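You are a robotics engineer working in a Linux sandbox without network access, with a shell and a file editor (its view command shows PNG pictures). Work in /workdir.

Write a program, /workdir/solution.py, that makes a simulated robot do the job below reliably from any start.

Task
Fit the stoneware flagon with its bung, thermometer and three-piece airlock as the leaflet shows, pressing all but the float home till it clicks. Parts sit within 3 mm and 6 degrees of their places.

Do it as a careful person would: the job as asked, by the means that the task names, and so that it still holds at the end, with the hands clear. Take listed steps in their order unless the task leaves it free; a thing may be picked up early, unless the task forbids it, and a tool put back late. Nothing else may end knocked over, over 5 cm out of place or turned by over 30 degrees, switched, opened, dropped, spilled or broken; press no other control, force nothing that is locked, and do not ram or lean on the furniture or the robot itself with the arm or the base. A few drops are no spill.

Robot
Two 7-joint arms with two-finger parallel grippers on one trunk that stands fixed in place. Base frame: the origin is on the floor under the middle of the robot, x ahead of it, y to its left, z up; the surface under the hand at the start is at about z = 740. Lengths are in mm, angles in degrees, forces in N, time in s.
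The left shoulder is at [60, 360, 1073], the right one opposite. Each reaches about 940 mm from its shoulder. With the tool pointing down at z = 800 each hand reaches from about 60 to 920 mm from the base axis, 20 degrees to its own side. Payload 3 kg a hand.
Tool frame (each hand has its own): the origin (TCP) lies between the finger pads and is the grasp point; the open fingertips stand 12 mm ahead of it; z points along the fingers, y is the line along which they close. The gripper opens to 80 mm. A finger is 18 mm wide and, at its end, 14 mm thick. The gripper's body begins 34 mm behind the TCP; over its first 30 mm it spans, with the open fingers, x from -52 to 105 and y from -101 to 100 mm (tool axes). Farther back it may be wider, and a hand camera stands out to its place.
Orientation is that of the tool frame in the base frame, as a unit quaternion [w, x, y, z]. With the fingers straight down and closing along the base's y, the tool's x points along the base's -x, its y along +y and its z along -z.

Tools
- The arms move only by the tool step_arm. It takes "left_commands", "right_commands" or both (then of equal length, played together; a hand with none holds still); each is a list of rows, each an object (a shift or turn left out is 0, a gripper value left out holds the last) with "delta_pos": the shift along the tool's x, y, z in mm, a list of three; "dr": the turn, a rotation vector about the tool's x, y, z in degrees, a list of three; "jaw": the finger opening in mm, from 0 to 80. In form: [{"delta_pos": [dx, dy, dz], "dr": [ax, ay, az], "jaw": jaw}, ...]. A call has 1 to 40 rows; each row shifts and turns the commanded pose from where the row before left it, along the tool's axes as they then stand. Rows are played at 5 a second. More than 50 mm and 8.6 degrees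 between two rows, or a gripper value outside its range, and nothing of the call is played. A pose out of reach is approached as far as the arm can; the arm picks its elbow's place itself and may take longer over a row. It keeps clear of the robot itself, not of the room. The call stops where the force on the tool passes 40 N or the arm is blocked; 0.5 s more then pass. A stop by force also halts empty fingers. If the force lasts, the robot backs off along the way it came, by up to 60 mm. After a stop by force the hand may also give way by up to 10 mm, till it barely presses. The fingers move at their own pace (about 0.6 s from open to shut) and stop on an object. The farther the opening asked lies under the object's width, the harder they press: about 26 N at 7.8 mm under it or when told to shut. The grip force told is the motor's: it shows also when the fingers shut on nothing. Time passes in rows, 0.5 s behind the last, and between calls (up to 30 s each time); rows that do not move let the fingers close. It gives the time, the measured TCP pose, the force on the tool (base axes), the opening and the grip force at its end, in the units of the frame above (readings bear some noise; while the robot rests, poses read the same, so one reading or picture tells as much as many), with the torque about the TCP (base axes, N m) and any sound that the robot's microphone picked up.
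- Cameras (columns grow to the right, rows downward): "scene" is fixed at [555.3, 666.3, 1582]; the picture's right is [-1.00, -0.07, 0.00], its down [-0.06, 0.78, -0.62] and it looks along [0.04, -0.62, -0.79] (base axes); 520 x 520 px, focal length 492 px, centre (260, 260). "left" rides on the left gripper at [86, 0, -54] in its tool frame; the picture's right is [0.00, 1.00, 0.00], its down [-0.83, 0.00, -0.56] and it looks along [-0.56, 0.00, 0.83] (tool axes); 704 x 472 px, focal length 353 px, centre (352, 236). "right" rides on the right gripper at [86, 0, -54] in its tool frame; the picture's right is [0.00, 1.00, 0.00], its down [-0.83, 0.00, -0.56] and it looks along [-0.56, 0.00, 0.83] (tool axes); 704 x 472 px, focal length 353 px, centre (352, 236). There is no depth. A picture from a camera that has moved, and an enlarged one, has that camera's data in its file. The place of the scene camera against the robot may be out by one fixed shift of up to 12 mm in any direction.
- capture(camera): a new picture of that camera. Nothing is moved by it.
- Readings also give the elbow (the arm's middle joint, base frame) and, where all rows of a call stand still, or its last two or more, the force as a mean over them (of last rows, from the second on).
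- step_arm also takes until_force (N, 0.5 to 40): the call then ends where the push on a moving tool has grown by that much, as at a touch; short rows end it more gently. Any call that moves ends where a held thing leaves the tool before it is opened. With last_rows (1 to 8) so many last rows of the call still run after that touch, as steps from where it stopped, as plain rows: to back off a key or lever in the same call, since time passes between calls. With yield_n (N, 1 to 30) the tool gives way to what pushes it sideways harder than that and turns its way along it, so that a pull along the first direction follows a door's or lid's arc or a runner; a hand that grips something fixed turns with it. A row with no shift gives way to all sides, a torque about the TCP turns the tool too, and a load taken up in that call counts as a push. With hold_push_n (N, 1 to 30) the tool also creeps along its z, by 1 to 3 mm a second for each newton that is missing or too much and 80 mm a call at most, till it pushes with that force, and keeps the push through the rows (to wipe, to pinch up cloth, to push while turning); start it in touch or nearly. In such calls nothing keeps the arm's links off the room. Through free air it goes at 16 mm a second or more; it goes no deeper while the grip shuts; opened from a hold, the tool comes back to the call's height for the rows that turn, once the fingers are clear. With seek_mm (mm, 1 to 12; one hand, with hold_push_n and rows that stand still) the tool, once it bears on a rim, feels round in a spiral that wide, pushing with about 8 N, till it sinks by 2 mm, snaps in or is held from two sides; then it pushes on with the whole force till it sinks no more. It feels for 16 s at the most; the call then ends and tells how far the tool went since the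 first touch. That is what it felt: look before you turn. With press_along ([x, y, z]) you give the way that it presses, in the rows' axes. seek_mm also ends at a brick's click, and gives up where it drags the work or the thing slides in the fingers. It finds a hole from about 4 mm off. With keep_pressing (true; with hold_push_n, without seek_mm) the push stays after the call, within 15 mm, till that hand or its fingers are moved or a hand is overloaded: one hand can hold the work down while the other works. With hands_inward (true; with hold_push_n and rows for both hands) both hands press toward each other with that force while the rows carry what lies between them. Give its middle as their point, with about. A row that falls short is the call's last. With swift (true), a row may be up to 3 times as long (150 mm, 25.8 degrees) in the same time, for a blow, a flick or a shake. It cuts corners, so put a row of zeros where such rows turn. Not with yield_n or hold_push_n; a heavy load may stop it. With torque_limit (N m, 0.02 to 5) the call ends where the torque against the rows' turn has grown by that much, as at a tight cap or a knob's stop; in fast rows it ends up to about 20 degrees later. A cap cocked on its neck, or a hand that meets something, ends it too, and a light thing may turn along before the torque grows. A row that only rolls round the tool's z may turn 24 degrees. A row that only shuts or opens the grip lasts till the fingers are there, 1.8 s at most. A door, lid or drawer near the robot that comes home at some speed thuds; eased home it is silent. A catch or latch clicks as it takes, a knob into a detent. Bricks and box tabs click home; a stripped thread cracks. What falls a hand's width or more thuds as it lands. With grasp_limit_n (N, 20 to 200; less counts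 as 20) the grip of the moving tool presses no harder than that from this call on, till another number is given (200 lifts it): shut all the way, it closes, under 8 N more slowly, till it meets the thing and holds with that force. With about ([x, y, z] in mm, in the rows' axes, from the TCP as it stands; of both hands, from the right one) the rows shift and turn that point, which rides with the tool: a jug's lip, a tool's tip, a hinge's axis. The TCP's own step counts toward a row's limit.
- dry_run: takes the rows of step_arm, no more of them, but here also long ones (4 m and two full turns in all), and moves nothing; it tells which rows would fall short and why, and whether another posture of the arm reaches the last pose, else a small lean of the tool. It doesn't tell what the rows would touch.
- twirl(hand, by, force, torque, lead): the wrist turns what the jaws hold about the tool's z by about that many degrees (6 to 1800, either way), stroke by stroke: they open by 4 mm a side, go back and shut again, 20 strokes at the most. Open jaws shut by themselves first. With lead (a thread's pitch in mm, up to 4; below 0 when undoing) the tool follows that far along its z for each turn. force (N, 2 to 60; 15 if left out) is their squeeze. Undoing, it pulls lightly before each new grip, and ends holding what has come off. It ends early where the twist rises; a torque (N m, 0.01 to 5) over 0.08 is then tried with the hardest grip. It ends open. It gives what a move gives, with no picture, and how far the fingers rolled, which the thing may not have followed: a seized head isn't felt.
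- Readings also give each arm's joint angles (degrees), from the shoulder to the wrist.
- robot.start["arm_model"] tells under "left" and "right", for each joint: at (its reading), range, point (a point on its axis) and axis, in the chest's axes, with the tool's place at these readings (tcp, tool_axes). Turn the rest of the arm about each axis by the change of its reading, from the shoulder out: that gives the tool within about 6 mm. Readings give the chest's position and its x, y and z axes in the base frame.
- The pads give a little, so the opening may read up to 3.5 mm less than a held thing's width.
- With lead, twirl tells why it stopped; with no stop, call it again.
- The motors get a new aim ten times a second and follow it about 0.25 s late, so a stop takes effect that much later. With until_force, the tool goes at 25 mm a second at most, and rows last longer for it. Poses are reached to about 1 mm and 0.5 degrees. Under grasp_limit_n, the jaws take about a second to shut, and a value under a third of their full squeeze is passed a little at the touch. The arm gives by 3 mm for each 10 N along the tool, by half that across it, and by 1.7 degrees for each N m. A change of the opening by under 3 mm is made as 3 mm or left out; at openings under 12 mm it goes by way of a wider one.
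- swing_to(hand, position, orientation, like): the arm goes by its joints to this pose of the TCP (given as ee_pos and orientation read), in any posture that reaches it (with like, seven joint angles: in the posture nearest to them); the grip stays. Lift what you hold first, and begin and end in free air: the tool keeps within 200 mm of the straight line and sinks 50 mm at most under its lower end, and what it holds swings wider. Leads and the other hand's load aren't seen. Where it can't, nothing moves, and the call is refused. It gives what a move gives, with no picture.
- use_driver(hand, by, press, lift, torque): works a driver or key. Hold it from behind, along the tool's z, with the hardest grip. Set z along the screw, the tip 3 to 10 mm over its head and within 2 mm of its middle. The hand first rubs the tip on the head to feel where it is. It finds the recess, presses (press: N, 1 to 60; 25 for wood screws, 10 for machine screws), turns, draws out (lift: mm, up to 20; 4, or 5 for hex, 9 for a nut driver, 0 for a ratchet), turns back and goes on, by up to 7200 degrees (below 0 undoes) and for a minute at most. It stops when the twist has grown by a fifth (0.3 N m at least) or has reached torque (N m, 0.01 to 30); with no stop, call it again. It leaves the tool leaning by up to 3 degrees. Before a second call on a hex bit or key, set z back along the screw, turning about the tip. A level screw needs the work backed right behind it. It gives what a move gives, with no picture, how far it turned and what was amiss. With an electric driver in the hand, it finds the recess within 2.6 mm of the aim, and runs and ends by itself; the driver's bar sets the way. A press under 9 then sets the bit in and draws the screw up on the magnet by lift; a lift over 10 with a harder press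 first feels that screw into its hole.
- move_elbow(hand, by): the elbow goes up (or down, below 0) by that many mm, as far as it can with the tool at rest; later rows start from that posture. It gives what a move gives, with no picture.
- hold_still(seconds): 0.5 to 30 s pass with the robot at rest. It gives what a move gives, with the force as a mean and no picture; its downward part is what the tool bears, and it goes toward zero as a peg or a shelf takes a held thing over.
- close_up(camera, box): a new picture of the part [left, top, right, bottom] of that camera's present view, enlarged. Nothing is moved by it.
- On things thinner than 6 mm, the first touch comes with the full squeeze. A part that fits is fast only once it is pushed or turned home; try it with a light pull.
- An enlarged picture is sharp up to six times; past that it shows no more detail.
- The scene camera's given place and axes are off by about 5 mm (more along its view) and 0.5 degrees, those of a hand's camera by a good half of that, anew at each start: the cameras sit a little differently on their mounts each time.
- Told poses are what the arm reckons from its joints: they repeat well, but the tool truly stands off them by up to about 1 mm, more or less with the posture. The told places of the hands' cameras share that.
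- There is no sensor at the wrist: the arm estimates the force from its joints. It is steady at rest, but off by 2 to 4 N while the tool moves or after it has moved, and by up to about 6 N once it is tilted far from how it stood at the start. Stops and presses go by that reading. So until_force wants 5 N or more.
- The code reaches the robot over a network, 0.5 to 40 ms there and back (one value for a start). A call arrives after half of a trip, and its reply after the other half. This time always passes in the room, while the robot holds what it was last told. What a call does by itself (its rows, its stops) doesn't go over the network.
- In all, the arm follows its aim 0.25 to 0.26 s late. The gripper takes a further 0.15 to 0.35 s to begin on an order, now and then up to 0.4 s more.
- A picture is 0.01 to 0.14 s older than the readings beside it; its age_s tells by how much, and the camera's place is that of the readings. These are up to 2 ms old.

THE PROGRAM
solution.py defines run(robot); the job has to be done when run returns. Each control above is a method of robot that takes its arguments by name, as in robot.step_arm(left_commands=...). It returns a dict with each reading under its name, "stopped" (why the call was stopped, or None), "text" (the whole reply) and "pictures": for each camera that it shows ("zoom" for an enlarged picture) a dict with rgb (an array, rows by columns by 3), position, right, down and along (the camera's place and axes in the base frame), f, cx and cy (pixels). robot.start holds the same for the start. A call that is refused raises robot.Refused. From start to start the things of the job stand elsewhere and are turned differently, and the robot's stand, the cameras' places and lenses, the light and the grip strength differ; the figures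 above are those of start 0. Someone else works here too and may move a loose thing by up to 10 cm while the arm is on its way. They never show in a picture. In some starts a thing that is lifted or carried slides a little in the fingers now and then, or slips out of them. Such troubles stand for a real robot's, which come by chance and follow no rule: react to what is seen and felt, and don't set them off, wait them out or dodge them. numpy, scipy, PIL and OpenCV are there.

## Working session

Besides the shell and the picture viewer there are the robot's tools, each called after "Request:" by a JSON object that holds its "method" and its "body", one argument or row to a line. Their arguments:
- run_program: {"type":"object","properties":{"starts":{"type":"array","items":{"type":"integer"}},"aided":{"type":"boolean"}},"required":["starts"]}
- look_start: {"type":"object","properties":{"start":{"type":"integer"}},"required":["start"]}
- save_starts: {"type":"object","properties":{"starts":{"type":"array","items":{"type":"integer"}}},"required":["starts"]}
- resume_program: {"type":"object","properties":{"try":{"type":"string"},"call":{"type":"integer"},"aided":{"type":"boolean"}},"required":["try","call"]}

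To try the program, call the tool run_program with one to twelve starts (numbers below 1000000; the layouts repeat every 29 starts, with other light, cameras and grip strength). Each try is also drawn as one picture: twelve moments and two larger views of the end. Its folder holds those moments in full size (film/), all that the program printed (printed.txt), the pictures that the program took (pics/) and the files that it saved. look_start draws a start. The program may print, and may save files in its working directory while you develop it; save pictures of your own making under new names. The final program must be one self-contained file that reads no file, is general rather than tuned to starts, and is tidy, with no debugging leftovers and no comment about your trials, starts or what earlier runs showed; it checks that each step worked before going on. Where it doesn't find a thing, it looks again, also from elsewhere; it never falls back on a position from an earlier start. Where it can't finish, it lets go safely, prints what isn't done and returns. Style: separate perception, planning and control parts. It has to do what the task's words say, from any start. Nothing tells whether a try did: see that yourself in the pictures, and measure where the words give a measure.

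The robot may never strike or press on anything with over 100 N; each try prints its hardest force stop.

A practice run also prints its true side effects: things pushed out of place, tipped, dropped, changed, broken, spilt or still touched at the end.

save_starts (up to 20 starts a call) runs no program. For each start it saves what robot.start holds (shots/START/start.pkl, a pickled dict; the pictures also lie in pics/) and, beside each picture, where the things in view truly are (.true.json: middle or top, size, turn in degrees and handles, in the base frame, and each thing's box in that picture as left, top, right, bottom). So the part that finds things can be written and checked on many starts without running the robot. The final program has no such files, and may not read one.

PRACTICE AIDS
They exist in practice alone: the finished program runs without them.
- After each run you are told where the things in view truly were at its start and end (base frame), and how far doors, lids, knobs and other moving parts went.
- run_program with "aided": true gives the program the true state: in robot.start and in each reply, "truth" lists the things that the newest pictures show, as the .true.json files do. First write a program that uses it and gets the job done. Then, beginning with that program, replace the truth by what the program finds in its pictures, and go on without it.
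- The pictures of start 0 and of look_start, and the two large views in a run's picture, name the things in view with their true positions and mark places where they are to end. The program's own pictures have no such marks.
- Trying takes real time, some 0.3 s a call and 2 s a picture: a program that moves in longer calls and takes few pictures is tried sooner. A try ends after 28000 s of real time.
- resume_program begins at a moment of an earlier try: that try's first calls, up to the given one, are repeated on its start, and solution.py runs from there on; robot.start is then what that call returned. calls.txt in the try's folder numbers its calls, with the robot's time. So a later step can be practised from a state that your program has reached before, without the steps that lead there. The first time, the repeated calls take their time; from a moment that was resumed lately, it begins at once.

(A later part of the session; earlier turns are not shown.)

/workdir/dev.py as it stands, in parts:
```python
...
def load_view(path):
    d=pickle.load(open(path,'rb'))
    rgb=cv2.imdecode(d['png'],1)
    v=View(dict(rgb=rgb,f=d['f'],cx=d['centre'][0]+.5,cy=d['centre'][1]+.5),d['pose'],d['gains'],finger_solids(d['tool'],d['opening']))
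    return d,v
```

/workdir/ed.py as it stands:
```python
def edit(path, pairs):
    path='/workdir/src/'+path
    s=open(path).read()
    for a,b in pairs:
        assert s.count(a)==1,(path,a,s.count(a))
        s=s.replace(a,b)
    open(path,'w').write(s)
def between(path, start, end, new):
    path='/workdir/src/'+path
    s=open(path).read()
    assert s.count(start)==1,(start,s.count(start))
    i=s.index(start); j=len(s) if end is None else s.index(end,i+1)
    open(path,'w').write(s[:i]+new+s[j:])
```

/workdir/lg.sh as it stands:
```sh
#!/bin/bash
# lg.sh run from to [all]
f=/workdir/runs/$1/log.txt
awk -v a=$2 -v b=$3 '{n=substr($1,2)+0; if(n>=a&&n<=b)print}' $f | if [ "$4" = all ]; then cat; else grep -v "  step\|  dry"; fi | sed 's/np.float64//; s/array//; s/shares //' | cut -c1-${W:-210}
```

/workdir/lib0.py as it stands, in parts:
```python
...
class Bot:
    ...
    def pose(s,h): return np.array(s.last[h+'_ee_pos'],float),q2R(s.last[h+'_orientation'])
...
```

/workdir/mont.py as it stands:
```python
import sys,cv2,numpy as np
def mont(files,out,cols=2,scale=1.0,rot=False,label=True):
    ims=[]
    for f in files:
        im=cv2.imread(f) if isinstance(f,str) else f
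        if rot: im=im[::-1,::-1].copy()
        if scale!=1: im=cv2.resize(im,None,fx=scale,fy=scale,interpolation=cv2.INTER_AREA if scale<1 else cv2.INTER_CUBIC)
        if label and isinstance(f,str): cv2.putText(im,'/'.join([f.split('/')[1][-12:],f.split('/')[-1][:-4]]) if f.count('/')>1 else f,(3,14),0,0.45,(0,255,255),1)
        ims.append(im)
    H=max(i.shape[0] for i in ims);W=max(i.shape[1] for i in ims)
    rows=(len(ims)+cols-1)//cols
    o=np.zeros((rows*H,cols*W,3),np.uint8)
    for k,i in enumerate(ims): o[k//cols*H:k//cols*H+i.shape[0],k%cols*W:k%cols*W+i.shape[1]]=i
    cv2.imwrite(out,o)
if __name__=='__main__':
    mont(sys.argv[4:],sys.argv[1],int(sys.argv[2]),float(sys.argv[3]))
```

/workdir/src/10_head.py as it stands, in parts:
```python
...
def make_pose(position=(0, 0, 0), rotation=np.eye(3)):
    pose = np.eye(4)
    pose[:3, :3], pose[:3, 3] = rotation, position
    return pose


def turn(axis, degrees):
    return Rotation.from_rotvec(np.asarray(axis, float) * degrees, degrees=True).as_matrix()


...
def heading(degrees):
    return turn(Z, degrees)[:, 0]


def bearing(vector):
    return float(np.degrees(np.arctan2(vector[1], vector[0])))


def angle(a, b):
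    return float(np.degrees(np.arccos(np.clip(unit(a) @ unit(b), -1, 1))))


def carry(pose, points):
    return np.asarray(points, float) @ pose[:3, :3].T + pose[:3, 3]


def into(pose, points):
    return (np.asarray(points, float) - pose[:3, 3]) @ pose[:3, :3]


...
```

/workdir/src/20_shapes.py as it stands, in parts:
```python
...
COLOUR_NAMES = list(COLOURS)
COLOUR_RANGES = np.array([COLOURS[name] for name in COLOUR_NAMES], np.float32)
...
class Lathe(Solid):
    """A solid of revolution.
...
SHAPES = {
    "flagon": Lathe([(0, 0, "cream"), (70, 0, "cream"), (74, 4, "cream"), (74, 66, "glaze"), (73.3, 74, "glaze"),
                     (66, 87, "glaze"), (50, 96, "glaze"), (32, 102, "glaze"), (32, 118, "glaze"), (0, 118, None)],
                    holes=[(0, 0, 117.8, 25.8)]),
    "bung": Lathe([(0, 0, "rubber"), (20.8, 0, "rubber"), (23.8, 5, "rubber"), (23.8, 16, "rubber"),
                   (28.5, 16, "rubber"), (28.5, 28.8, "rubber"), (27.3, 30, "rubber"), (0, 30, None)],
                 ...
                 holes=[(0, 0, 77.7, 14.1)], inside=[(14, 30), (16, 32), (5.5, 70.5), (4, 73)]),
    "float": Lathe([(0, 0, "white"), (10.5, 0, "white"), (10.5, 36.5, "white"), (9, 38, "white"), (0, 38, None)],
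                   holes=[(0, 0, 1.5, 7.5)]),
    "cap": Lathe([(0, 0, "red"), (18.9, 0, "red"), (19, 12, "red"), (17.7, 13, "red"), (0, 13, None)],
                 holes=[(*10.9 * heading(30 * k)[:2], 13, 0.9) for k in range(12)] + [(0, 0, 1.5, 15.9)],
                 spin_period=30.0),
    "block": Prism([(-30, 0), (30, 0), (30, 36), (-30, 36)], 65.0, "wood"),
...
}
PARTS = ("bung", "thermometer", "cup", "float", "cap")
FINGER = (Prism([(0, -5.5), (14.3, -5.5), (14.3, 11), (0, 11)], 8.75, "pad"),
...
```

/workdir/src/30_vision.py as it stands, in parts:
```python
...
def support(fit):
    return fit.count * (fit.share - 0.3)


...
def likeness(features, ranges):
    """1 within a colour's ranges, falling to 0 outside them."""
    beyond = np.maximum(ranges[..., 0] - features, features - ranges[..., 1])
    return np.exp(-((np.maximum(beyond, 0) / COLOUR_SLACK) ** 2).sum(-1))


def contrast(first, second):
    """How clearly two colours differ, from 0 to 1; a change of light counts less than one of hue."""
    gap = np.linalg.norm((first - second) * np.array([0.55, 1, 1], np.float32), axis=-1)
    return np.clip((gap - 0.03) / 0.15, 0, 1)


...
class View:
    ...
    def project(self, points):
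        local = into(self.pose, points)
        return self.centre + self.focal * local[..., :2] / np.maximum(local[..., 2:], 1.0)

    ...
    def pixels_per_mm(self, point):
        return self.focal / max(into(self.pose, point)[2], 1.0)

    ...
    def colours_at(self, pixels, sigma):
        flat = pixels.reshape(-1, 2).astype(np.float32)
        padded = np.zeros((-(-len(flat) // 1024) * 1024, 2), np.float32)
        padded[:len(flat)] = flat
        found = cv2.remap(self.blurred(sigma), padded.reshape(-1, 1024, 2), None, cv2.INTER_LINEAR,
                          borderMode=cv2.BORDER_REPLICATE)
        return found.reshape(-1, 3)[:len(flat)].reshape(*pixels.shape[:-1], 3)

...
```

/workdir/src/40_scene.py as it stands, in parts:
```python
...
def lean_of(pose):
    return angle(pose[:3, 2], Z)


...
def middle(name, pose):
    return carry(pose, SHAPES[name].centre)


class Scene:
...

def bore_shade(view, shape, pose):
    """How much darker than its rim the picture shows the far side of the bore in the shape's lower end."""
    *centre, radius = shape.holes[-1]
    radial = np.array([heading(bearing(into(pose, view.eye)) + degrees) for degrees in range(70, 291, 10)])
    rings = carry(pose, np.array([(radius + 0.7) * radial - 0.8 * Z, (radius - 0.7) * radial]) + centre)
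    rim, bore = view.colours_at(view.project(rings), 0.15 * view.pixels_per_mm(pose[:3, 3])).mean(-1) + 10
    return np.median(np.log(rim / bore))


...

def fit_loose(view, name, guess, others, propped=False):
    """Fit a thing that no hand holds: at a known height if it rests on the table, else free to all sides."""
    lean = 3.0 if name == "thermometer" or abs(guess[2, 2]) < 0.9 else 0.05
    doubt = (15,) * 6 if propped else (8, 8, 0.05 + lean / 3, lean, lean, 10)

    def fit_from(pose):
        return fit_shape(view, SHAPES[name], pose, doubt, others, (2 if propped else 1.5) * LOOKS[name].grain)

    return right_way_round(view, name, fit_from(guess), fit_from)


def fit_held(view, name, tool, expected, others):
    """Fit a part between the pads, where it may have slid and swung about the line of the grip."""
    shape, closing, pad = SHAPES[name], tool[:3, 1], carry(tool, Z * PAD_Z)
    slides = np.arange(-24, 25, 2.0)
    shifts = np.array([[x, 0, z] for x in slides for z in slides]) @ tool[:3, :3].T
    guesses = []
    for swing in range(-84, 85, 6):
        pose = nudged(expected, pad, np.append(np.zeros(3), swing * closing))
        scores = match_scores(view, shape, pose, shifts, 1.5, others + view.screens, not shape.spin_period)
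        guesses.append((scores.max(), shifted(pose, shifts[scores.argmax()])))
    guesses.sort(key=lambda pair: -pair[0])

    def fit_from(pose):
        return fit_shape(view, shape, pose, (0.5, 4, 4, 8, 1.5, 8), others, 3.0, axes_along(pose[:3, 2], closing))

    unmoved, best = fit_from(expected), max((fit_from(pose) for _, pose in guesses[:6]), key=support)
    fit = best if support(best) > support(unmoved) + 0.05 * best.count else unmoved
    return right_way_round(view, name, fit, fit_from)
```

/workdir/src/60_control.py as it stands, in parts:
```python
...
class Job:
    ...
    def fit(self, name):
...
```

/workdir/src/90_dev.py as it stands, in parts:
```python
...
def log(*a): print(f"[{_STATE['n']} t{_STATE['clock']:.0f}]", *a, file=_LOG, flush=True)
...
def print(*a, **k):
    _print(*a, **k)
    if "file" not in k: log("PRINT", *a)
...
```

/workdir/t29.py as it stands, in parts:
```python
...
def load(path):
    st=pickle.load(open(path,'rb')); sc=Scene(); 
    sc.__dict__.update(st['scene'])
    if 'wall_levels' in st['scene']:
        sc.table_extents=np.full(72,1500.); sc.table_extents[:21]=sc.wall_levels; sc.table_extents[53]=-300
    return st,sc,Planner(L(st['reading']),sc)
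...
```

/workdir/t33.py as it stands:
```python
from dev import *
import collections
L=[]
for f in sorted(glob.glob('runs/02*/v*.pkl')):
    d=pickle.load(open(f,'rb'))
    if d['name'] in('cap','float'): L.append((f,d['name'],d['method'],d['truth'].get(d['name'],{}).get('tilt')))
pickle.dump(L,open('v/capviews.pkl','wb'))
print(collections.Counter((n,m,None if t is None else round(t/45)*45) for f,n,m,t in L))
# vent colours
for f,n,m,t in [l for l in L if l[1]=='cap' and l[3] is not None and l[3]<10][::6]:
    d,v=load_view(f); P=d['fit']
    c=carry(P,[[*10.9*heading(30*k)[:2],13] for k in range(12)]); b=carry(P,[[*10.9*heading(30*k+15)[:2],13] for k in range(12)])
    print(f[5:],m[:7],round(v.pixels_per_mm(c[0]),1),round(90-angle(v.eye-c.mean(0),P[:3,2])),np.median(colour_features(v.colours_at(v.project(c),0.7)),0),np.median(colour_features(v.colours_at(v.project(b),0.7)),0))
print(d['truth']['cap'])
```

```bash
cd /workdir; python3 sm.py '030_*' | cut -c1-420; ./lg.sh 030_start17 150 200
```

```text
030_start8 ERR-search-flagon@13=4 ERR-search-bung@15=5 ERR-search-thermometer@17=8 ERR-search-cup@18=5 ERR-search-float@19=4 
  bung@29 fit:l y-120 t0 θ0 place:l y45 t0 θ0 +snap h4 seat1.0 
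  therm@77 fit:r y60 t-28 θ-28 no-thermometer@87 «the thermometer slipped out of the fingers» 
  therm@95 ERR-search-thermometer@101=6 fit:r y-30 t-28 θ-25 «the thermometer slipped out of the fingers» 
  therm@116 h0 seat0.16 h0 seat0.06 fit:r y105 t-15 θ-18 place:r y45 t-19 θ-19 hold0.58@163 +snap h4 seat0.68 
  cup@181 fit:r y104 t30 θ-60 GONE-cup@190 «the cup has moved» 
  cup@192 fit:r y101 t30 θ-59 place:r y75 t-60 θ-60 +snap h4 seat0.69 
  float@243 fit:l y-75 t0 θ0 place:l y-90 t2 θ2 s17 h3 seat0.84 
  cap@280 fit:r y75 t-15 θ-15 place:r y60 t-14 θ-14 SLID@304(-0,0,4°) +snap h4 seat0.96 «All parts are fitted.»
030_start9 
  bung@30 fit:l y-75 t-15 θ-15 place:l y-75 t-15 θ-15 +snap h4 seat0.87 
  therm@77 fit:r y30 t0 θ1 place:r y30 t0 θ0 +snap h4 seat0.8 
  cup@126 fit:l y-108 t45 θ-45 place:l y-75 t-45 θ-45 +snap h4 seat0.68 
  float@178 fit:l y-105 t-15 θ-15 place:l y-75 t-14 θ-14 s17 h3 seat0.8 
  cap@214 fit:l y-45 t-15 θ-15 place:l y-75 t-15 θ-15 +snap h4 seat0.99 «All parts are fitted.»
030_start10 ERR-search-flagon@13=4 ERR-search-thermometer@17=7 
  bung@41 fit:r y-30 t-15 θ-15 place:r y45 t-15 θ-15 +snap h4 seat0.97 
  therm@90 fit:r y0 t-15 θ-15 no-thermometer@98 place:r y0 t-17 θ-17 +snap h4 seat0.84 
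  cup@142 fit:r y-6 t0 θ90 place:r y-90 t90 θ90 +snap h4 seat0.71 
  float@194 pick_to_fit:NONE pick_to_move:NONE fit:r y-38 t7 θ7 s4 place:r y75 t8 θ8 s12 h3 seat1.0 
  cap@234 fit:l y-75 t-28 θ-28 ERR-measure_hold-cap@251=7 place:l y-75 t-31 θ-31 ERR-measure_hold-cap@258=6 ERR-measure_hold-cap@262=8 SLID@268(-1,2,-3°) ERR-measure_hold-cap@268=11 h4 seat0.36 «the cap is not in its seat» 
  cap@296 h0 seat0.16 h0 seat0.15 fit:r y40 t-15 θ100 no-cap@319 h0 seat0.16 «the cap has moved» 
  cap@322 pick_to_fit:NONE move:r y95 t30 θ4 place:r y90 t4 θ4 +snap h4 seat0.98 «All parts are fitted.»
030_start11 
  bung@30 fit:r y60 t-15 θ-15 place:r y-15 t-15 θ-15 +snap h4 seat0.95 
  therm@79 fit:r y30 t0 θ1 place:r y30 t1 θ1 SLID@113(-4,3,-3°) ERR-measure_hold-thermometer@113=3 +snap h4 seat0.79 
  cup@130 fit:l y-168 t45 θ-44 «the left hand did not arrive (stopped in row 8 (left hand): the force on the tool changed by as much as was asked; the commanded pose now lies on the row's line, as far along as the tool got)» 
  cup@143 fit:l y12 t-15 θ75 GONE-cup@155 «the cup has moved» 
  cup@157 fit:l y-170 t45 θ-45 place:l y-75 t-45 θ-45 +snap h4 seat0.69 
  float@212 fit:l y-60 t-15 θ-15 place:l y-60 t-15 θ-15 s17 h3 seat0.87 
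  cap@249 fit:r y90 t0 θ0 place:r y105 t-0 θ0 +snap h4 seat0.94 «All parts are fitted.»
030_start16 
  bung@55 fit:l y-30 t0 θ0 place:l y-60 t0 θ0 +snap h4 seat0.91 
  therm@102 fit:r y30 t0 θ1 place:r y30 t1 θ1 +snap h4 seat0.79 
  cup@150 fit:l y-160 t30 θ-60 place:l y-90 t-61 θ-61 +snap h4 seat0.68 
  float@197 fit:l y-75 t0 θ0 place:l y-75 t1 θ1 s17 h3 seat0.73 
  cap@233 fit:l y-60 t0 θ0 place:l y-75 t0 θ0 +thud «the left hand did not arrive (stopped in row 4 (left hand): the held thing left the tool; the commanded pose is now the measured one)» 
  cap@251 place:l y-75 t0 θ0 «the cap slipped out of the fingers» 
  cap@253 ERR-search-cap@257=8 pick_to_fit:NONE move:l y30 t-35 θ145 ERR-measure_hold-cap@274=3 place_held:NONE set_down:l y31 t55 θ146 
  cap@287 pick_to_fit:NONE move:l y30 t55 θ-125 place_held:NONE set_down:l y-89 t-35 θ-137 
  cap@322 pick_to_fit:NONE move:l y75 t55 θ-125 ERR-measure_hold-cap@342=2 place_held:NONE set_down:l y-86 t-26 θ-116 
  cap@355 pick_to_fit:NONE move:l y30 t55 θ-125 place_held:NONE set_down:l y-89 t-35 θ-137 
  cap@388 fit:r y92 t15 θ105 place:r y105 t105 θ105 +snap h4 seat0.96 «All parts are fitted.»
030_start17 ERR-search-cup@17=24 
  bung@29 fit:l y-105 t0 θ0 place:l y30 t0 θ0 +snap h4 seat0.99 
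  therm@73 fit:r y30 t0 θ0 place:r y30 t-1 θ-1 +snap h4 seat0.74 
  cup@123 fit:l y55 t-15 θ74 ERR-confirm-cup@133=25 ERR-confirm-cup@136=24 hold0.4@140 «the cup can't be made out in the fingers» 
  cup@140 place:l y90 t75 θ75 hold0.45@150 «the cup can't be made out in the fingers» 
  cup@150 place:l y90 t75 θ75 hold0.42@156 «the cup can't be made out in the fingers» 
  cup@156 place:l y90 t75 θ75 hold0.43@161 «the cup can't be made out in the fingers» 
  cup@161 place:l y90 t75 θ75 hold0.43@166 «the cup can't be made out in the fingers» 
  cup@166 place:l y90 t75 θ75 hold0.44@171 «the cup can't be made out in the fingers» 
  cup@171 place:l y90 t75 θ75 hold0.44@176 «the cup can't be made out in the fingers» 
  cup@176 place:l y90 t75 θ75 hold0.44@181 «the cup can't be made out in the fingers» 
  cup@181 place:l y90 t75 θ75 hold0.43@186 «the cup can't be made out in the fingers» 
  cup@186 place:l y90 t75 θ75 hold0.43@191 «the cup can't be made out in the fingers» 
  cup@191 place:l y90 t75 θ75 hold0.43@196 «the cup can't be made out in the fingers» 
  cup@196 place:l y90 t75 θ75 hold0.43@201 «the cup can't be made out in the fingers» 
  cup@201 place:l y90 t75 θ75 hold0.44@206 «the cup can't be made out in the fingers» 
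  cup@206 place:l y90 t75 θ75 hold0.43@211 «the cup can't be made out in the fingers» 
  cup@211 place:l y90 t75 θ75 hold0.43@216 «the cup can't be made out in the fingers» 
  cup@216 place:l y90 t75 θ75 hold0.44@221 «the cup can't be made out in the fingers» set_down:l y-101 t-15 θ75 «cup, float, cap»
030_start18 
  bung@33 fit:l y-30 t0 θ0 place:l y-30 t0 θ0 +snap h4 seat0.97 
  therm@81 fit:r y45 t-15 θ-14 place:r y45 t-14 θ-14 +snap h4 seat0.75 
  cup@127 fit:r y74 t-15 θ75 place:r y-90 t75 θ75 ERR-confirm-flagon@153=3 +snap h4 seat0.71 
  float@187 fit:r y90 t0 θ0 place:r y90 t0 θ0 s17 h3 seat0.88 
  cap@230 fit:r y75 t-15 θ-15 place:r y75 t-15 θ-15 +snap h4 seat0.99 «All parts are fitted.»
030_start19 
  bung@30 fit:r y45 t0 θ0 «the right hand did not arrive (stopped in row 5 (right hand): the force on the tool changed by as much as was asked; the commanded pose now lies on the row's line, as far along as the tool got)» 
  bung@40 fit:r y0 t0 θ0 GONE-bung@47 «the bung has moved» 
  bung@49 fit:r y90 t0 θ0 place:r y75 t0 θ0 +snap h4 seat0.99 
  therm@95 fit:r y60 t-15 θ-14 place:r y60 t-14 θ-14 +snap h4 seat0.74 
  cup@140 fit:r y-32 t30 θ-61 place:r y-15 t-60 θ-60 +snap h4 seat0.62 
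  float@192 fit:l y-30 t0 θ0 place:l y0 t1 θ1 s17 SLID@219(4,1,-15°) hold0.55@219 place:l y-60 t-14 θ-14 s23 SLID@230(-4,-1,15°) place:l y0 t1 θ1 s17 h5 seat0.76 
  cap@255 fit:r y30 t0 θ0 place:r y-15 t1 θ1 +snap h4 seat0.96 «All parts are fitted.»
[150 t187] measure_hold cup False [0.44, 0.17, 0.18, 0.27, 0.45, 0.12, 0.1] n 327 [467.2 191.6 895.9] ERR [  0.2   8.6 -28.1] tilt 15.0/160 pad [ 0.2  0.  57.5] tip [-55.6   0.   18. ] tilt 74.8 roll 0.0
[150 t187] PRINT cup: the cup can't be made out in the fingers
[150 t187] ATTEMPT cup
[151 t187] PLAN place_held ('left',) ((2.4), 'left', ([467.7,  41.5, 902.3,  90. ,  74.8]), 'theta', 75, 'short', 0) 0.9s
[153 t189]   move_elbow l [ 55   7 -50 147  82  66  32]
[155 t189] confirm flagon True [0.72] n 198 [467.4  27.2 799. ] ERR [-0.6 -0.8  0. ] tilt 0.0/0 holes -90.6 true -91.0 ERR [-0.6 -0.8  0. ] tilt 0.0/0
[156 t189] measure_hold cup False [0.42, 0.18, 0.12, 0.15, 0.17, 0.22, 0.21] n 327 [467.7 188.7 895.9] ERR [ -0.3   8.7 -28.1] tilt 15.0/160 pad [ 0.2  0.  57.5] tip [-55.6   0.   18. ] tilt 74.8 roll 0.0
[156 t189] PRINT cup: the cup can't be made out in the fingers
[156 t189] ATTEMPT cup
[157 t189] PLAN place_held ('left',) ((2.4), 'left', ([467.5,  41.9, 902.3,  90. ,  74.8]), 'theta', 75, 'short', 0) 0.8s
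[158 t191]   move_elbow l [ 55   7 -50 147  82  66  32]
[160 t191] confirm flagon True [0.71] n 198 [467.4  27.2 799. ] ERR [-0.6 -0.8  0. ] tilt 0.0/0 holes -90.5 true -91.0 ERR [-0.6 -0.8  0. ] tilt 0.0/0
[161 t191] measure_hold cup False [0.43, 0.17, 0.2, 0.24, 0.21, 0.17, 0.23] n 327 [467.7 188.7 895.8] ERR [ -0.3   8.7 -28.2] tilt 15.0/160 pad [ 0.2  0.  57.5] tip [-55.6   0.   18. ] tilt 74.8 roll 0.0
[161 t191] PRINT cup: the cup can't be made out in the fingers
[161 t191] ATTEMPT cup
[162 t191] PLAN place_held ('left',) ((2.4), 'left', ([467.5,  41.9, 902.3,  90. ,  74.8]), 'theta', 75, 'short', 0) 0.8s
[163 t193]   move_elbow l [ 55   7 -50 147  82  66  32]
[165 t193] confirm flagon True [0.72] n 198 [467.4  27.2 799. ] ERR [-0.6 -0.8  0. ] tilt 0.0/0 holes -90.4 true -91.0 ERR [-0.6 -0.8  0. ] tilt 0.0/0
[166 t193] measure_hold cup False [0.43, 0.2, 0.18, 0.21, 0.22, 0.14, 0.17] n 327 [467.7 188.7 895.8] ERR [ -0.3   8.7 -28.2] tilt 15.0/160 pad [ 0.2  0.  57.5] tip [-55.6   0.   18. ] tilt 74.8 roll 0.0
[166 t193] PRINT cup: the cup can't be made out in the fingers
[166 t193] ATTEMPT cup
[167 t193] PLAN place_held ('left',) ((2.4), 'left', ([467.5,  41.9, 902.3,  90. ,  74.8]), 'theta', 75, 'short', 0) 0.8s
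[168 t195]   move_elbow l [ 55   7 -50 147  82  66  32]
[170 t195] confirm flagon True [0.71] n 198 [467.4  27.2 799. ] ERR [-0.6 -0.8  0. ] tilt 0.0/0 holes -90.4 true -91.0 ERR [-0.6 -0.8  0. ] tilt 0.0/0
[171 t195] measure_hold cup False [0.44, 0.23, 0.12, 0.25, 0.22, 0.12, 0.15] n 327 [467.7 188.7 895.8] ERR [ -0.3   8.7 -28.2] tilt 15.0/160 pad [ 0.2  0.  57.5] tip [-55.6   0.   18. ] tilt 74.8 roll 0.0
[171 t195] PRINT cup: the cup can't be made out in the fingers
[171 t195] ATTEMPT cup
[172 t195] PLAN place_held ('left',) ((2.4), 'left', ([467.4,  41.9, 902.3,  90. ,  74.8]), 'theta', 75, 'short', 0) 0.9s
[173 t197]   move_elbow l [ 55   7 -50 147  82  66  32]
[175 t197] confirm flagon True [0.71] n 198 [467.4  27.2 799. ] ERR [-0.6 -0.8  0. ] tilt 0.0/0 holes -90.4 true -91.0 ERR [-0.6 -0.8  0. ] tilt 0.0/0
[176 t197] measure_hold cup False [0.44, 0.14, 0.18, 0.24, 0.23, 0.18, 0.16] n 327 [467.7 188.7 895.8] ERR [ -0.3   8.7 -28.2] tilt 15.0/160 pad [ 0.2  0.  57.5] tip [-55.6   0.   18. ] tilt 74.8 roll 0.0
[176 t197] PRINT cup: the cup can't be made out in the fingers
[176 t197] ATTEMPT cup
[177 t197] PLAN place_held ('left',) ((2.4), 'left', ([467.5,  41.9, 902.3,  90. ,  74.8]), 'theta', 75, 'short', 0) 0.8s
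[178 t199]   move_elbow l [ 55   7 -50 147  82  66  32]
[180 t199] confirm flagon True [0.71] n 198 [467.4  27.2 799. ] ERR [-0.6 -0.8  0. ] tilt 0.0/0 holes -90.4 true -91.0 ERR [-0.6 -0.8  0. ] tilt 0.0/0
[181 t199] measure_hold cup False [0.44, 0.17, 0.2, 0.2, 0.18, 0.23, 0.14] n 327 [467.7 188.7 895.8] ERR [ -0.3   8.7 -28.2] tilt 15.0/159 pad [ 0.2  0.  57.5] tip [-55.6   0.   18. ] tilt 74.8 roll 0.0
[181 t199] PRINT cup: the cup can't be made out in the fingers
[181 t199] ATTEMPT cup
[182 t199] PLAN place_held ('left',) ((2.4), 'left', ([467.5,  41.9, 902.3,  90. ,  74.8]), 'theta', 75, 'short', 0) 0.8s
[183 t201]   move_elbow l [ 55   7 -50 147  82  66  32]
[185 t201] confirm flagon True [0.73] n 198 [467.4  27.2 799. ] ERR [-0.6 -0.8  0. ] tilt 0.0/0 holes -90.4 true -91.0 ERR [-0.6 -0.8  0. ] tilt 0.0/0
[186 t201] measure_hold cup False [0.43, 0.2, 0.12, 0.22, 0.18, 0.16, 0.22] n 327 [467.7 188.7 895.8] ERR [ -0.3   8.7 -28.2] tilt 15.0/159 pad [ 0.2  0.  57.5] tip [-55.6   0.   18. ] tilt 74.8 roll 0.0
[186 t201] PRINT cup: the cup can't be made out in the fingers
[186 t201] ATTEMPT cup
[187 t201] PLAN place_held ('left',) ((2.4), 'left', ([467.4,  41.9, 902.3,  90. ,  74.8]), 'theta', 75, 'short', 0) 0.9s
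[188 t203]   move_elbow l [ 55   7 -50 147  82  66  32]
[190 t203] confirm flagon True [0.73] n 198 [467.4  27.2 799. ] ERR [-0.6 -0.8  0. ] tilt 0.0/0 holes -90.4 true -91.0 ERR [-0.6 -0.8  0. ] tilt 0.0/0
[191 t203] measure_hold cup False [0.43, 0.14, 0.12, 0.24, 0.23, 0.21, 0.22] n 327 [467.7 188.7 895.8] ERR [ -0.3   8.7 -28.2] tilt 15.0/159 pad [ 0.2  0.  57.5] tip [-55.6   0.   18. ] tilt 74.8 roll 0.0
[191 t203] PRINT cup: the cup can't be made out in the fingers
[191 t203] ATTEMPT cup
[192 t203] PLAN place_held ('left',) ((2.4), 'left', ([467.5,  41.9, 902.3,  90. ,  74.8]), 'theta', 75, 'short', 0) 0.9s
[193 t204]   move_elbow l [ 55   7 -50 147  82  66  32]
[195 t204] confirm flagon True [0.72] n 198 [467.4  27.2 799. ] ERR [-0.6 -0.8  0. ] tilt 0.0/0 holes -90.4 true -91.0 ERR [-0.6 -0.8  0. ] tilt 0.0/0
[196 t204] measure_hold cup False [0.43, 0.2, 0.14, 0.3, 0.21, 0.2, 0.22] n 327 [467.7 188.7 895.8] ERR [ -0.3   8.7 -27.2] tilt 15.0/159 pad [ 0.2  0.  57.5] tip [-55.6   0.   18. ] tilt 74.8 roll 0.0
[196 t204] PRINT cup: the cup can't be made out in the fingers
[196 t204] ATTEMPT cup
[197 t204] PLAN place_held ('left',) ((2.4), 'left', ([467.5,  41.9, 902.3,  90. ,  74.8]), 'theta', 75, 'short', 0) 0.8s
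[198 t206]   move_elbow l [ 55   7 -50 147  82  66  32]
[200 t206] confirm flagon True [0.72] n 198 [467.4  27.2 799. ] ERR [-0.6 -0.8  0. ] tilt 0.0/0 holes -90.4 true -91.0 ERR [-0.6 -0.8  0. ] tilt 0.0/0
```

```bash
cd /workdir && ./lg.sh 030_start17 10 20 | grep cup; ./lg.sh 030_start17 123 141; ./lg.sh 030_start10 234 300; python3 mont.py v/m.png 4 0.66 runs/030_start17/o00{17}_cup.jpg runs/030_start17/o0{133,136,140}_cup.jpg 2>/dev/null; python3 mont.py v/m.png 4 0.66 runs/030_start17/o0{017,133,136,140}_cup.jpg $(ls runs/030_start10/o02[4-9]*_cap.jpg | head -8)
```

```text
[17 t11] search cup True [0.66, 0.12] n 166 [ 521.4 -177.2  755.1] ERR [16.4 23.8 -0.9] tilt 89.4/90 
[123 t141] find_at_seat thermometer True [0.74, 0.74, 0.53, 0.49, 0.28, 0.23, 0.22, 0.14, 0.16, 0.15, 0.19, 0.16, 0.18, 0.1, 0.27, 0.13, 0.31] n 86 [467.6  10.5 863.1] ERR [-0.4 -0.5  0.1] tilt 0.2/0 off seat [
[123 t141] ATTEMPT cup
[126 t146] PLAN pick_to_fit ('cup', False) ((2.9), 'left', ([ 509.8, -193.5,  758.2,   54.7,  -15. ]), 'theta', 74, 'short', 0) 1.8s
[130 t157]   move_elbow l [ 54  45   2  78 -18  63 119]
[133 t159] confirm cup True [0.57] n 334 [ 521.8 -176.4  756.4] ERR [16.8 24.6  0.4] tilt 90.5/90 
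[136 t166] confirm cup True [0.46] n 360 [ 522.2 -176.6  756.2] ERR [17.2 24.4  0.2] tilt 89.9/90 
[140 t169] measure_hold cup False [0.4, 0.28, 0.32, 0.4, 0.13, 0.29, 0.27] n 357 [ 521.7 -177.1  786.1] ERR [16.7 23.9  0.1] tilt 89.8/90 pad [ 0.2  0.  57.5] tip [-55.6   0.   18. ] tilt 74.8 roll 0.0
[140 t169] PRINT cup: the cup can't be made out in the fingers
[140 t169] ATTEMPT cup
[141 t169] PLAN place_held ('left',) ((2.4), 'left', ([466.9,  44.1, 902.3,  90. ,  74.8]), 'theta', 75, 'short', 0) 1.0s
[234 t294] find_at_seat float True [1.0] n 191 [ 696.1 -148.1  900. ] ERR [ 1.1  0.9 -0. ] tilt 3.5/0 off seat [ 0.8  1.1 -0. ]
[234 t294] ATTEMPT cap
[236 t299] PLAN pick_to_fit ('cap', False) ((3.1), 'left', ([669.1, 251.1, 756.3, -75. , -28. ]), 'theta', -28, 'short', 0) 1.1s
[240 t309]   move_elbow l [  18   25  -17  119   51   41 -113]
[243 t311] confirm cap True [0.95, 0.62] n 517 [667.5 249.6 746.5] ERR [ 0.5  0.6 -0.5] tilt 0.0/0 
[247 t322] confirm cap True [0.96] n 211 [667.8 249.2 746.6] ERR [ 0.8  0.2 -0.4] tilt 0.0/0 
[251 t326] measure_hold cap True [0.65, 0.62, 0.76, 0.78, 0.47, 0.79, 0.4] n 192 [668.8 242.6 773.2] ERR [ 1.8 -7.4 -2.8] tilt 3.6/0 pad [-1.9 -7.  15.4] tip [ 1.7 -0.6 19.9] tilt -31.2 roll 1.4
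[252 t326] PLAN place_held ('left',) ((5.6), 'left', ([ 693.6, -140.5,  930.4,  -75. ,  -31.2]), 'theta', -31, 'short', 0.0) 0.8s
[255 t334]   move_elbow l [ 45  36 -14  73  30  55 -55]
[257 t334] confirm flagon True [0.75] n 313 [ 695.2 -137.9  799. ] ERR [ 0.2  0.1 -0. ] tilt 0.0/0 holes 91.0 true 91.0 ERR [ 0.2  0.1 -0. ] tilt 0.0/0
[258 t334] measure_hold cap True [0.74, 0.73, 0.55, 0.4, 0.72, 0.47, 0.73] n 184 [ 690.1 -125.5 1060.5] ERR [ 2.1 -6.5 -2.5] tilt 5.8/3 pad [-1.4 -6.  15.7] tip [ 2.8  0.1 19.6] tilt -31.1 roll 0.3
[261 t338] confirm flagon True [0.72] n 338 [ 695.7 -138.2  799. ] ERR [ 0.7 -0.2  0. ] tilt 0.0/0 holes 90.5 true 91.0 ERR [ 0.7 -0.2  0. ] tilt 0.0/0
[262 t338] measure_hold cap True [0.58, 0.49, 0.59, 0.73, 0.46, 0.34, 0.77] n 190 [ 696.4 -152.1  947.5] ERR [ 3.4 -8.1 -2.5] tilt 0.5/3 pad [-1.1 -7.5 15.8] tip [ 1.6  0.7 20.4] tilt -30.8 roll 0.0
[266 t343] SUNK 2.4
[267 t360] SUNK 3.4
[268 t360] measure_hold cap True [0.53, 0.42, 0.47, 0.43, 0.68, 0.44, 0.47] n 144 [ 698.8 -157.7  922.5] ERR [  3.8 -10.7  -4.5] tilt 3.3/9 pad [ -2.2 -11.8  17.4] tip [-0.1  0.3 24.1] tilt -34.1 roll 0.5
[268 t360] SUNK 5.7
[290 t379] forget cap
[294 t384]   move_elbow l [ 40  36  -8  73  26  55 -53]
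[296 t386] find_at_seat cap False [0.33, 0.36, 0.35] n 514 [ 695.3 -147.5  924.4] ERR [0.3 0.5 1.4] tilt 10.5/26 off seat [-0.5  2.6  5.4]
[296 t386] PRINT cap: the cap is not in its seat
[296 t386] ATTEMPT cap
[300 t390] search cap False [0.07, 0.13, 0.23, 0.14, 0.1, 0.06] n 168 [ 974.7 -430.6  758.9] ERR [ 279.7 -282.6 -164.1] tilt 92.7/26 
```

View /workdir/v/m.png

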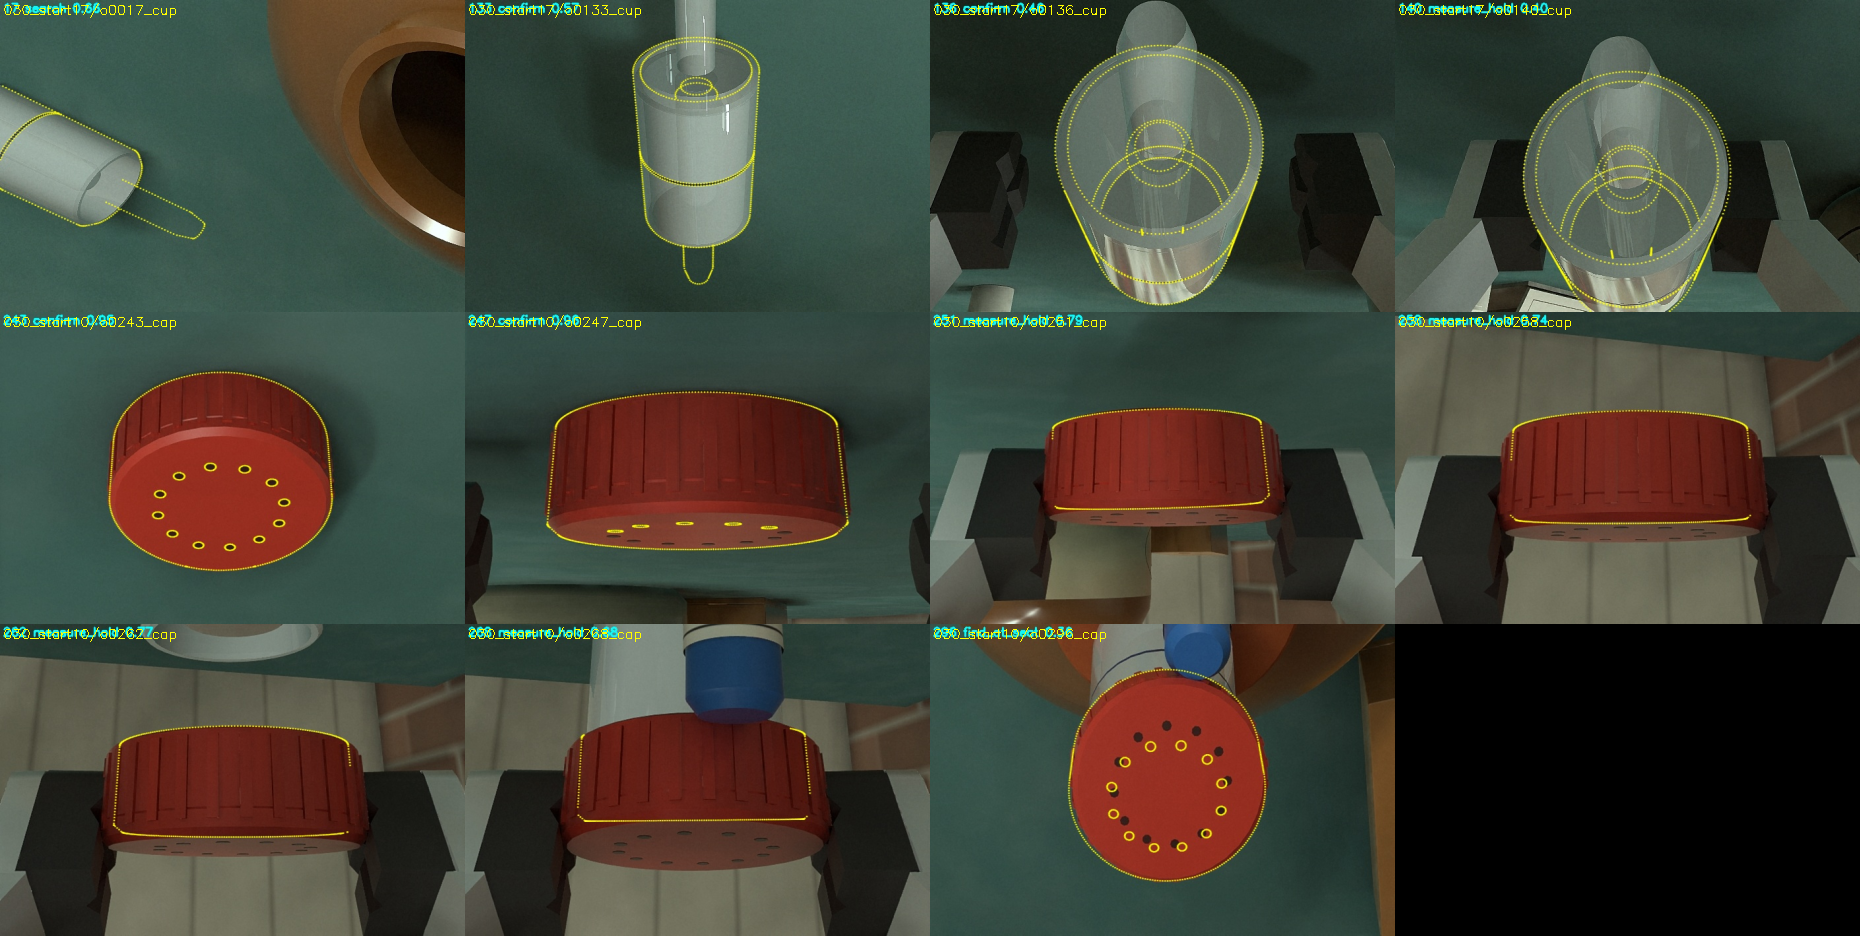

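```bash
cd /workdir && python3 - <<'E'
from ed import *
edit('20_shapes.py',[
('''(0, 38, None)],
                   holes=[(0, 0, 1.5, 7.5)]),''','''(0, 38, None)]),'''),
('''for k in range(12)] + [(0, 0, 1.5, 15.9)],
                 spin_period=30.0),''','''for k in range(12)], spin_period=30.0),'''),
('''PARTS = ("bung"''','''BORES = {"float": 7.5, "cap": 15.9}     # radii of the open lower ends
BARREL_MIDDLES = {"float": 19.0, "cap": 6.5, "cup": 52.8}   # these parts look much the same turned end for end
PARTS = ("bung"'''),
])
between('40_scene.py','def bore_shade(','def fit_loose(','''def better(fit, other):
    """The first fit, unless the other one is clearly better."""
    return other if support(other) > support(fit) + 0.05 * other.count else fit


def bore_shade(view, pose, radius):
    """How much darker than its rim the picture shows the far side of a bore in a part's lower end."""
    radial = np.array([heading(bearing(into(pose, view.eye)) + degrees) for degrees in range(70, 291, 10)])
    rings = carry(pose, [(radius + 0.7) * radial + 0.7 * Z, (radius - 0.7) * radial + 1.5 * Z])
    rim, bore = view.colours_at(view.project(rings), 0.15 * view.pixels_per_mm(pose[:3, 3])).mean(-1) + 10
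    return np.median(np.log(rim / bore))


def right_way_round(view, name, fit, fit_from):
    """Turn a fit end for end if the cup's stem, or the near end of the float or the cap, shows that it is wrong."""
    if name not in BARREL_MIDDLES:
        return fit
    turned = fit_from(fit.pose @ make_pose(2 * BARREL_MIDDLES[name] * Z, turn(X, 180)))
    if name not in BORES:
        return better(fit, turned)
    eye = into(fit.pose, view.eye)
    if max(-eye[2], eye[2] - SHAPES[name].length) < 0.18 * np.linalg.norm(eye):
        return fit
    if eye[2] < 0:
        return turned if bore_shade(view, fit.pose, BORES[name]) < 0.1 else fit
    return turned if bore_shade(view, turned.pose, BORES[name]) > 0.14 else fit


''')
between('40_scene.py','    unmoved, best = fit_from(expected)',None,'''    fit = better(fit_from(expected), max((fit_from(pose) for _, pose in guesses[:6]), key=support))
    return right_way_round(view, name, fit, fit_from)
''')
s=open('t33.py').read().replace("'runs/02*/v*.pkl'","'runs/0[23]*/v*.pkl'").replace("('cap','float')","('cap','float','cup')")
open('t33.py','w').write(s[:s.index('# vent')])
E
python3 t33.py >/dev/null; cat > t39.py <<'E'
from dev import *
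import dev,sys
from multiprocessing import Pool
L=[l for l in pickle.load(open('v/capviews.pkl','rb')) if l[1]=='cap' and l[3] is not None and l[2]=='measure_hold']
big=[l for l in L if '029' in l[0] and l[3]>150]; L=[l for l in L if l not in big and l[0][5:8]>='024']+big[::20]
def cap(top): return Lathe([(0,0,'red'),(18.9,0,'red'),(19,12,'red'),(17.7,13,top),(0,13,None)],holes=[(*10.9*heading(30*k)[:2],13,0.9) for k in range(12)],spin_period=30.)
R0=COLOUR_RANGES.copy(); ri=COLOUR_NAMES.index('red')
def setup(lo,k):
    dev.COLOUR_RANGES[:]=R0; dev.COLOUR_RANGES[ri,1,0]=lo
    def ev(inner,outer,colours):
        return likeness(inner,COLOUR_RANGES[colours])*contrast(inner,outer)*(1-np.where(colours==ri,k,0.5)*likeness(outer,R0[colours]))
    dev.edge_evidence=ev
V=[(0.55,.5),(0.55,.9),(0.3,.5),(0.3,.9),(0.2,1.)]
def one(l):
    f,name,m,t=l; d,v=load_view(f); g=d['guess']; others=[(SHAPES[k],p) for k,p in d['poses'].items() if k!=name]; out=[]
    for var in V:
        setup(*var); fit=fit_held(v,name,d['tool'],g,others)
        e=middle(name,fit.pose)-d['truth'][name]['centre']; out.append((fit.share,np.linalg.norm(e),abs(lean_of(fit.pose)-t)))
    return f[5:-4],90-angle(v.eye-middle(name,d['fit']),d['fit'][:3,2]),np.array(out)
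with Pool(2) as p: R=p.map(one,L)
for f,e,o in R:
    if o[:,1].max()>2.5 or o[:,2].max()>4 or o[:,0].min()<.55: print(f,round(e),' | '.join(f'{a:.2f} {b:.1f} {c:.0f}' for a,b,c in o))
print(len(R)); print(np.mean([o for *_,o in R],0).T); print(np.median([o for *_,o in R],0).T)
E
time python3 t39.py
```

```text
028_start15/v0376 -90 0.95 1.5 9 | 0.88 1.6 9 | 0.95 1.5 9 | 0.88 1.6 9 | 0.85 1.9 11
029_start14/v0592 4 0.73 19.7 15 | 0.68 3.6 1 | 0.87 0.7 0 | 0.86 0.8 0 | 0.93 1.0 0
029_start14/v0693 -5 0.78 0.8 3 | 0.71 2.6 1 | 0.81 2.5 1 | 0.85 2.4 0 | 0.82 2.6 1
030_start10/v0251 5 0.79 8.1 4 | 0.62 0.5 0 | 0.95 0.4 0 | 0.92 0.4 0 | 0.92 0.4 0
030_start10/v0258 6 0.74 7.3 3 | 0.66 7.6 3 | 0.90 0.8 1 | 0.86 0.8 1 | 0.94 0.6 0
030_start10/v0262 6 0.77 9.1 2 | 0.60 8.4 2 | 0.86 1.1 1 | 0.84 1.1 1 | 0.93 1.0 0
030_start10/v0268 3 0.68 12.2 6 | 0.53 1.0 0 | 0.94 1.0 0 | 0.93 1.0 0 | 0.93 1.0 0
030_start16/v0274 -7 0.87 4.7 1 | 0.81 3.5 1 | 0.93 1.2 0 | 0.93 1.2 0 | 0.99 1.2 0
030_start16/v0310 -78 0.99 1.0 11 | 0.87 1.3 10 | 0.98 1.0 11 | 0.87 1.1 11 | 0.89 1.0 11
030_start16/v0342 -81 0.86 1.4 11 | 0.84 1.3 10 | 0.89 1.3 10 | 0.85 1.4 10 | 0.83 1.4 10
030_start16/v0375 -78 0.95 1.0 10 | 0.83 1.1 10 | 0.96 1.0 10 | 0.86 1.1 10 | 0.86 1.1 10
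029_start14/v0629 -81 0.95 0.8 9 | 0.84 0.9 9 | 0.97 1.2 11 | 0.85 1.2 11 | 0.85 1.2 11
029_start14/v0839 11 0.83 3.0 172 | 0.81 3.1 172 | 0.93 2.0 172 | 0.93 2.0 172 | 0.94 2.1 172
029_start14/v1127 20 0.23 9.4 38 | 0.21 9.1 38 | 0.26 8.8 37 | 0.24 9.1 38 | 0.66 9.3 136
029_start14/v1272 24 0.21 4.1 50 | 0.18 4.2 50 | 0.21 3.0 48 | 0.20 2.5 45 | 0.20 2.5 45
029_start14/v1418 23 0.20 6.5 50 | 0.19 6.5 50 | 0.21 2.2 44 | 0.20 6.1 50 | 0.20 6.1 49
029_start14/v1563 23 0.19 1.8 44 | 0.15 1.6 44 | 0.20 1.9 44 | 0.50 0.6 143 | 0.48 0.6 143
68
[[0.89 0.86 0.92 0.91 0.92]
 [2.08 1.58 1.17 1.21 1.22]
 [6.68 6.27 6.11 7.6  9.08]]
[[0.95 0.94 0.98 0.96 0.96]
 [0.99 1.01 0.96 0.95 0.96]
 [0.4  0.38 0.34 0.34 0.34]]
real	1m57.053s
user	3m42.293s
sys	0m0.641s
```

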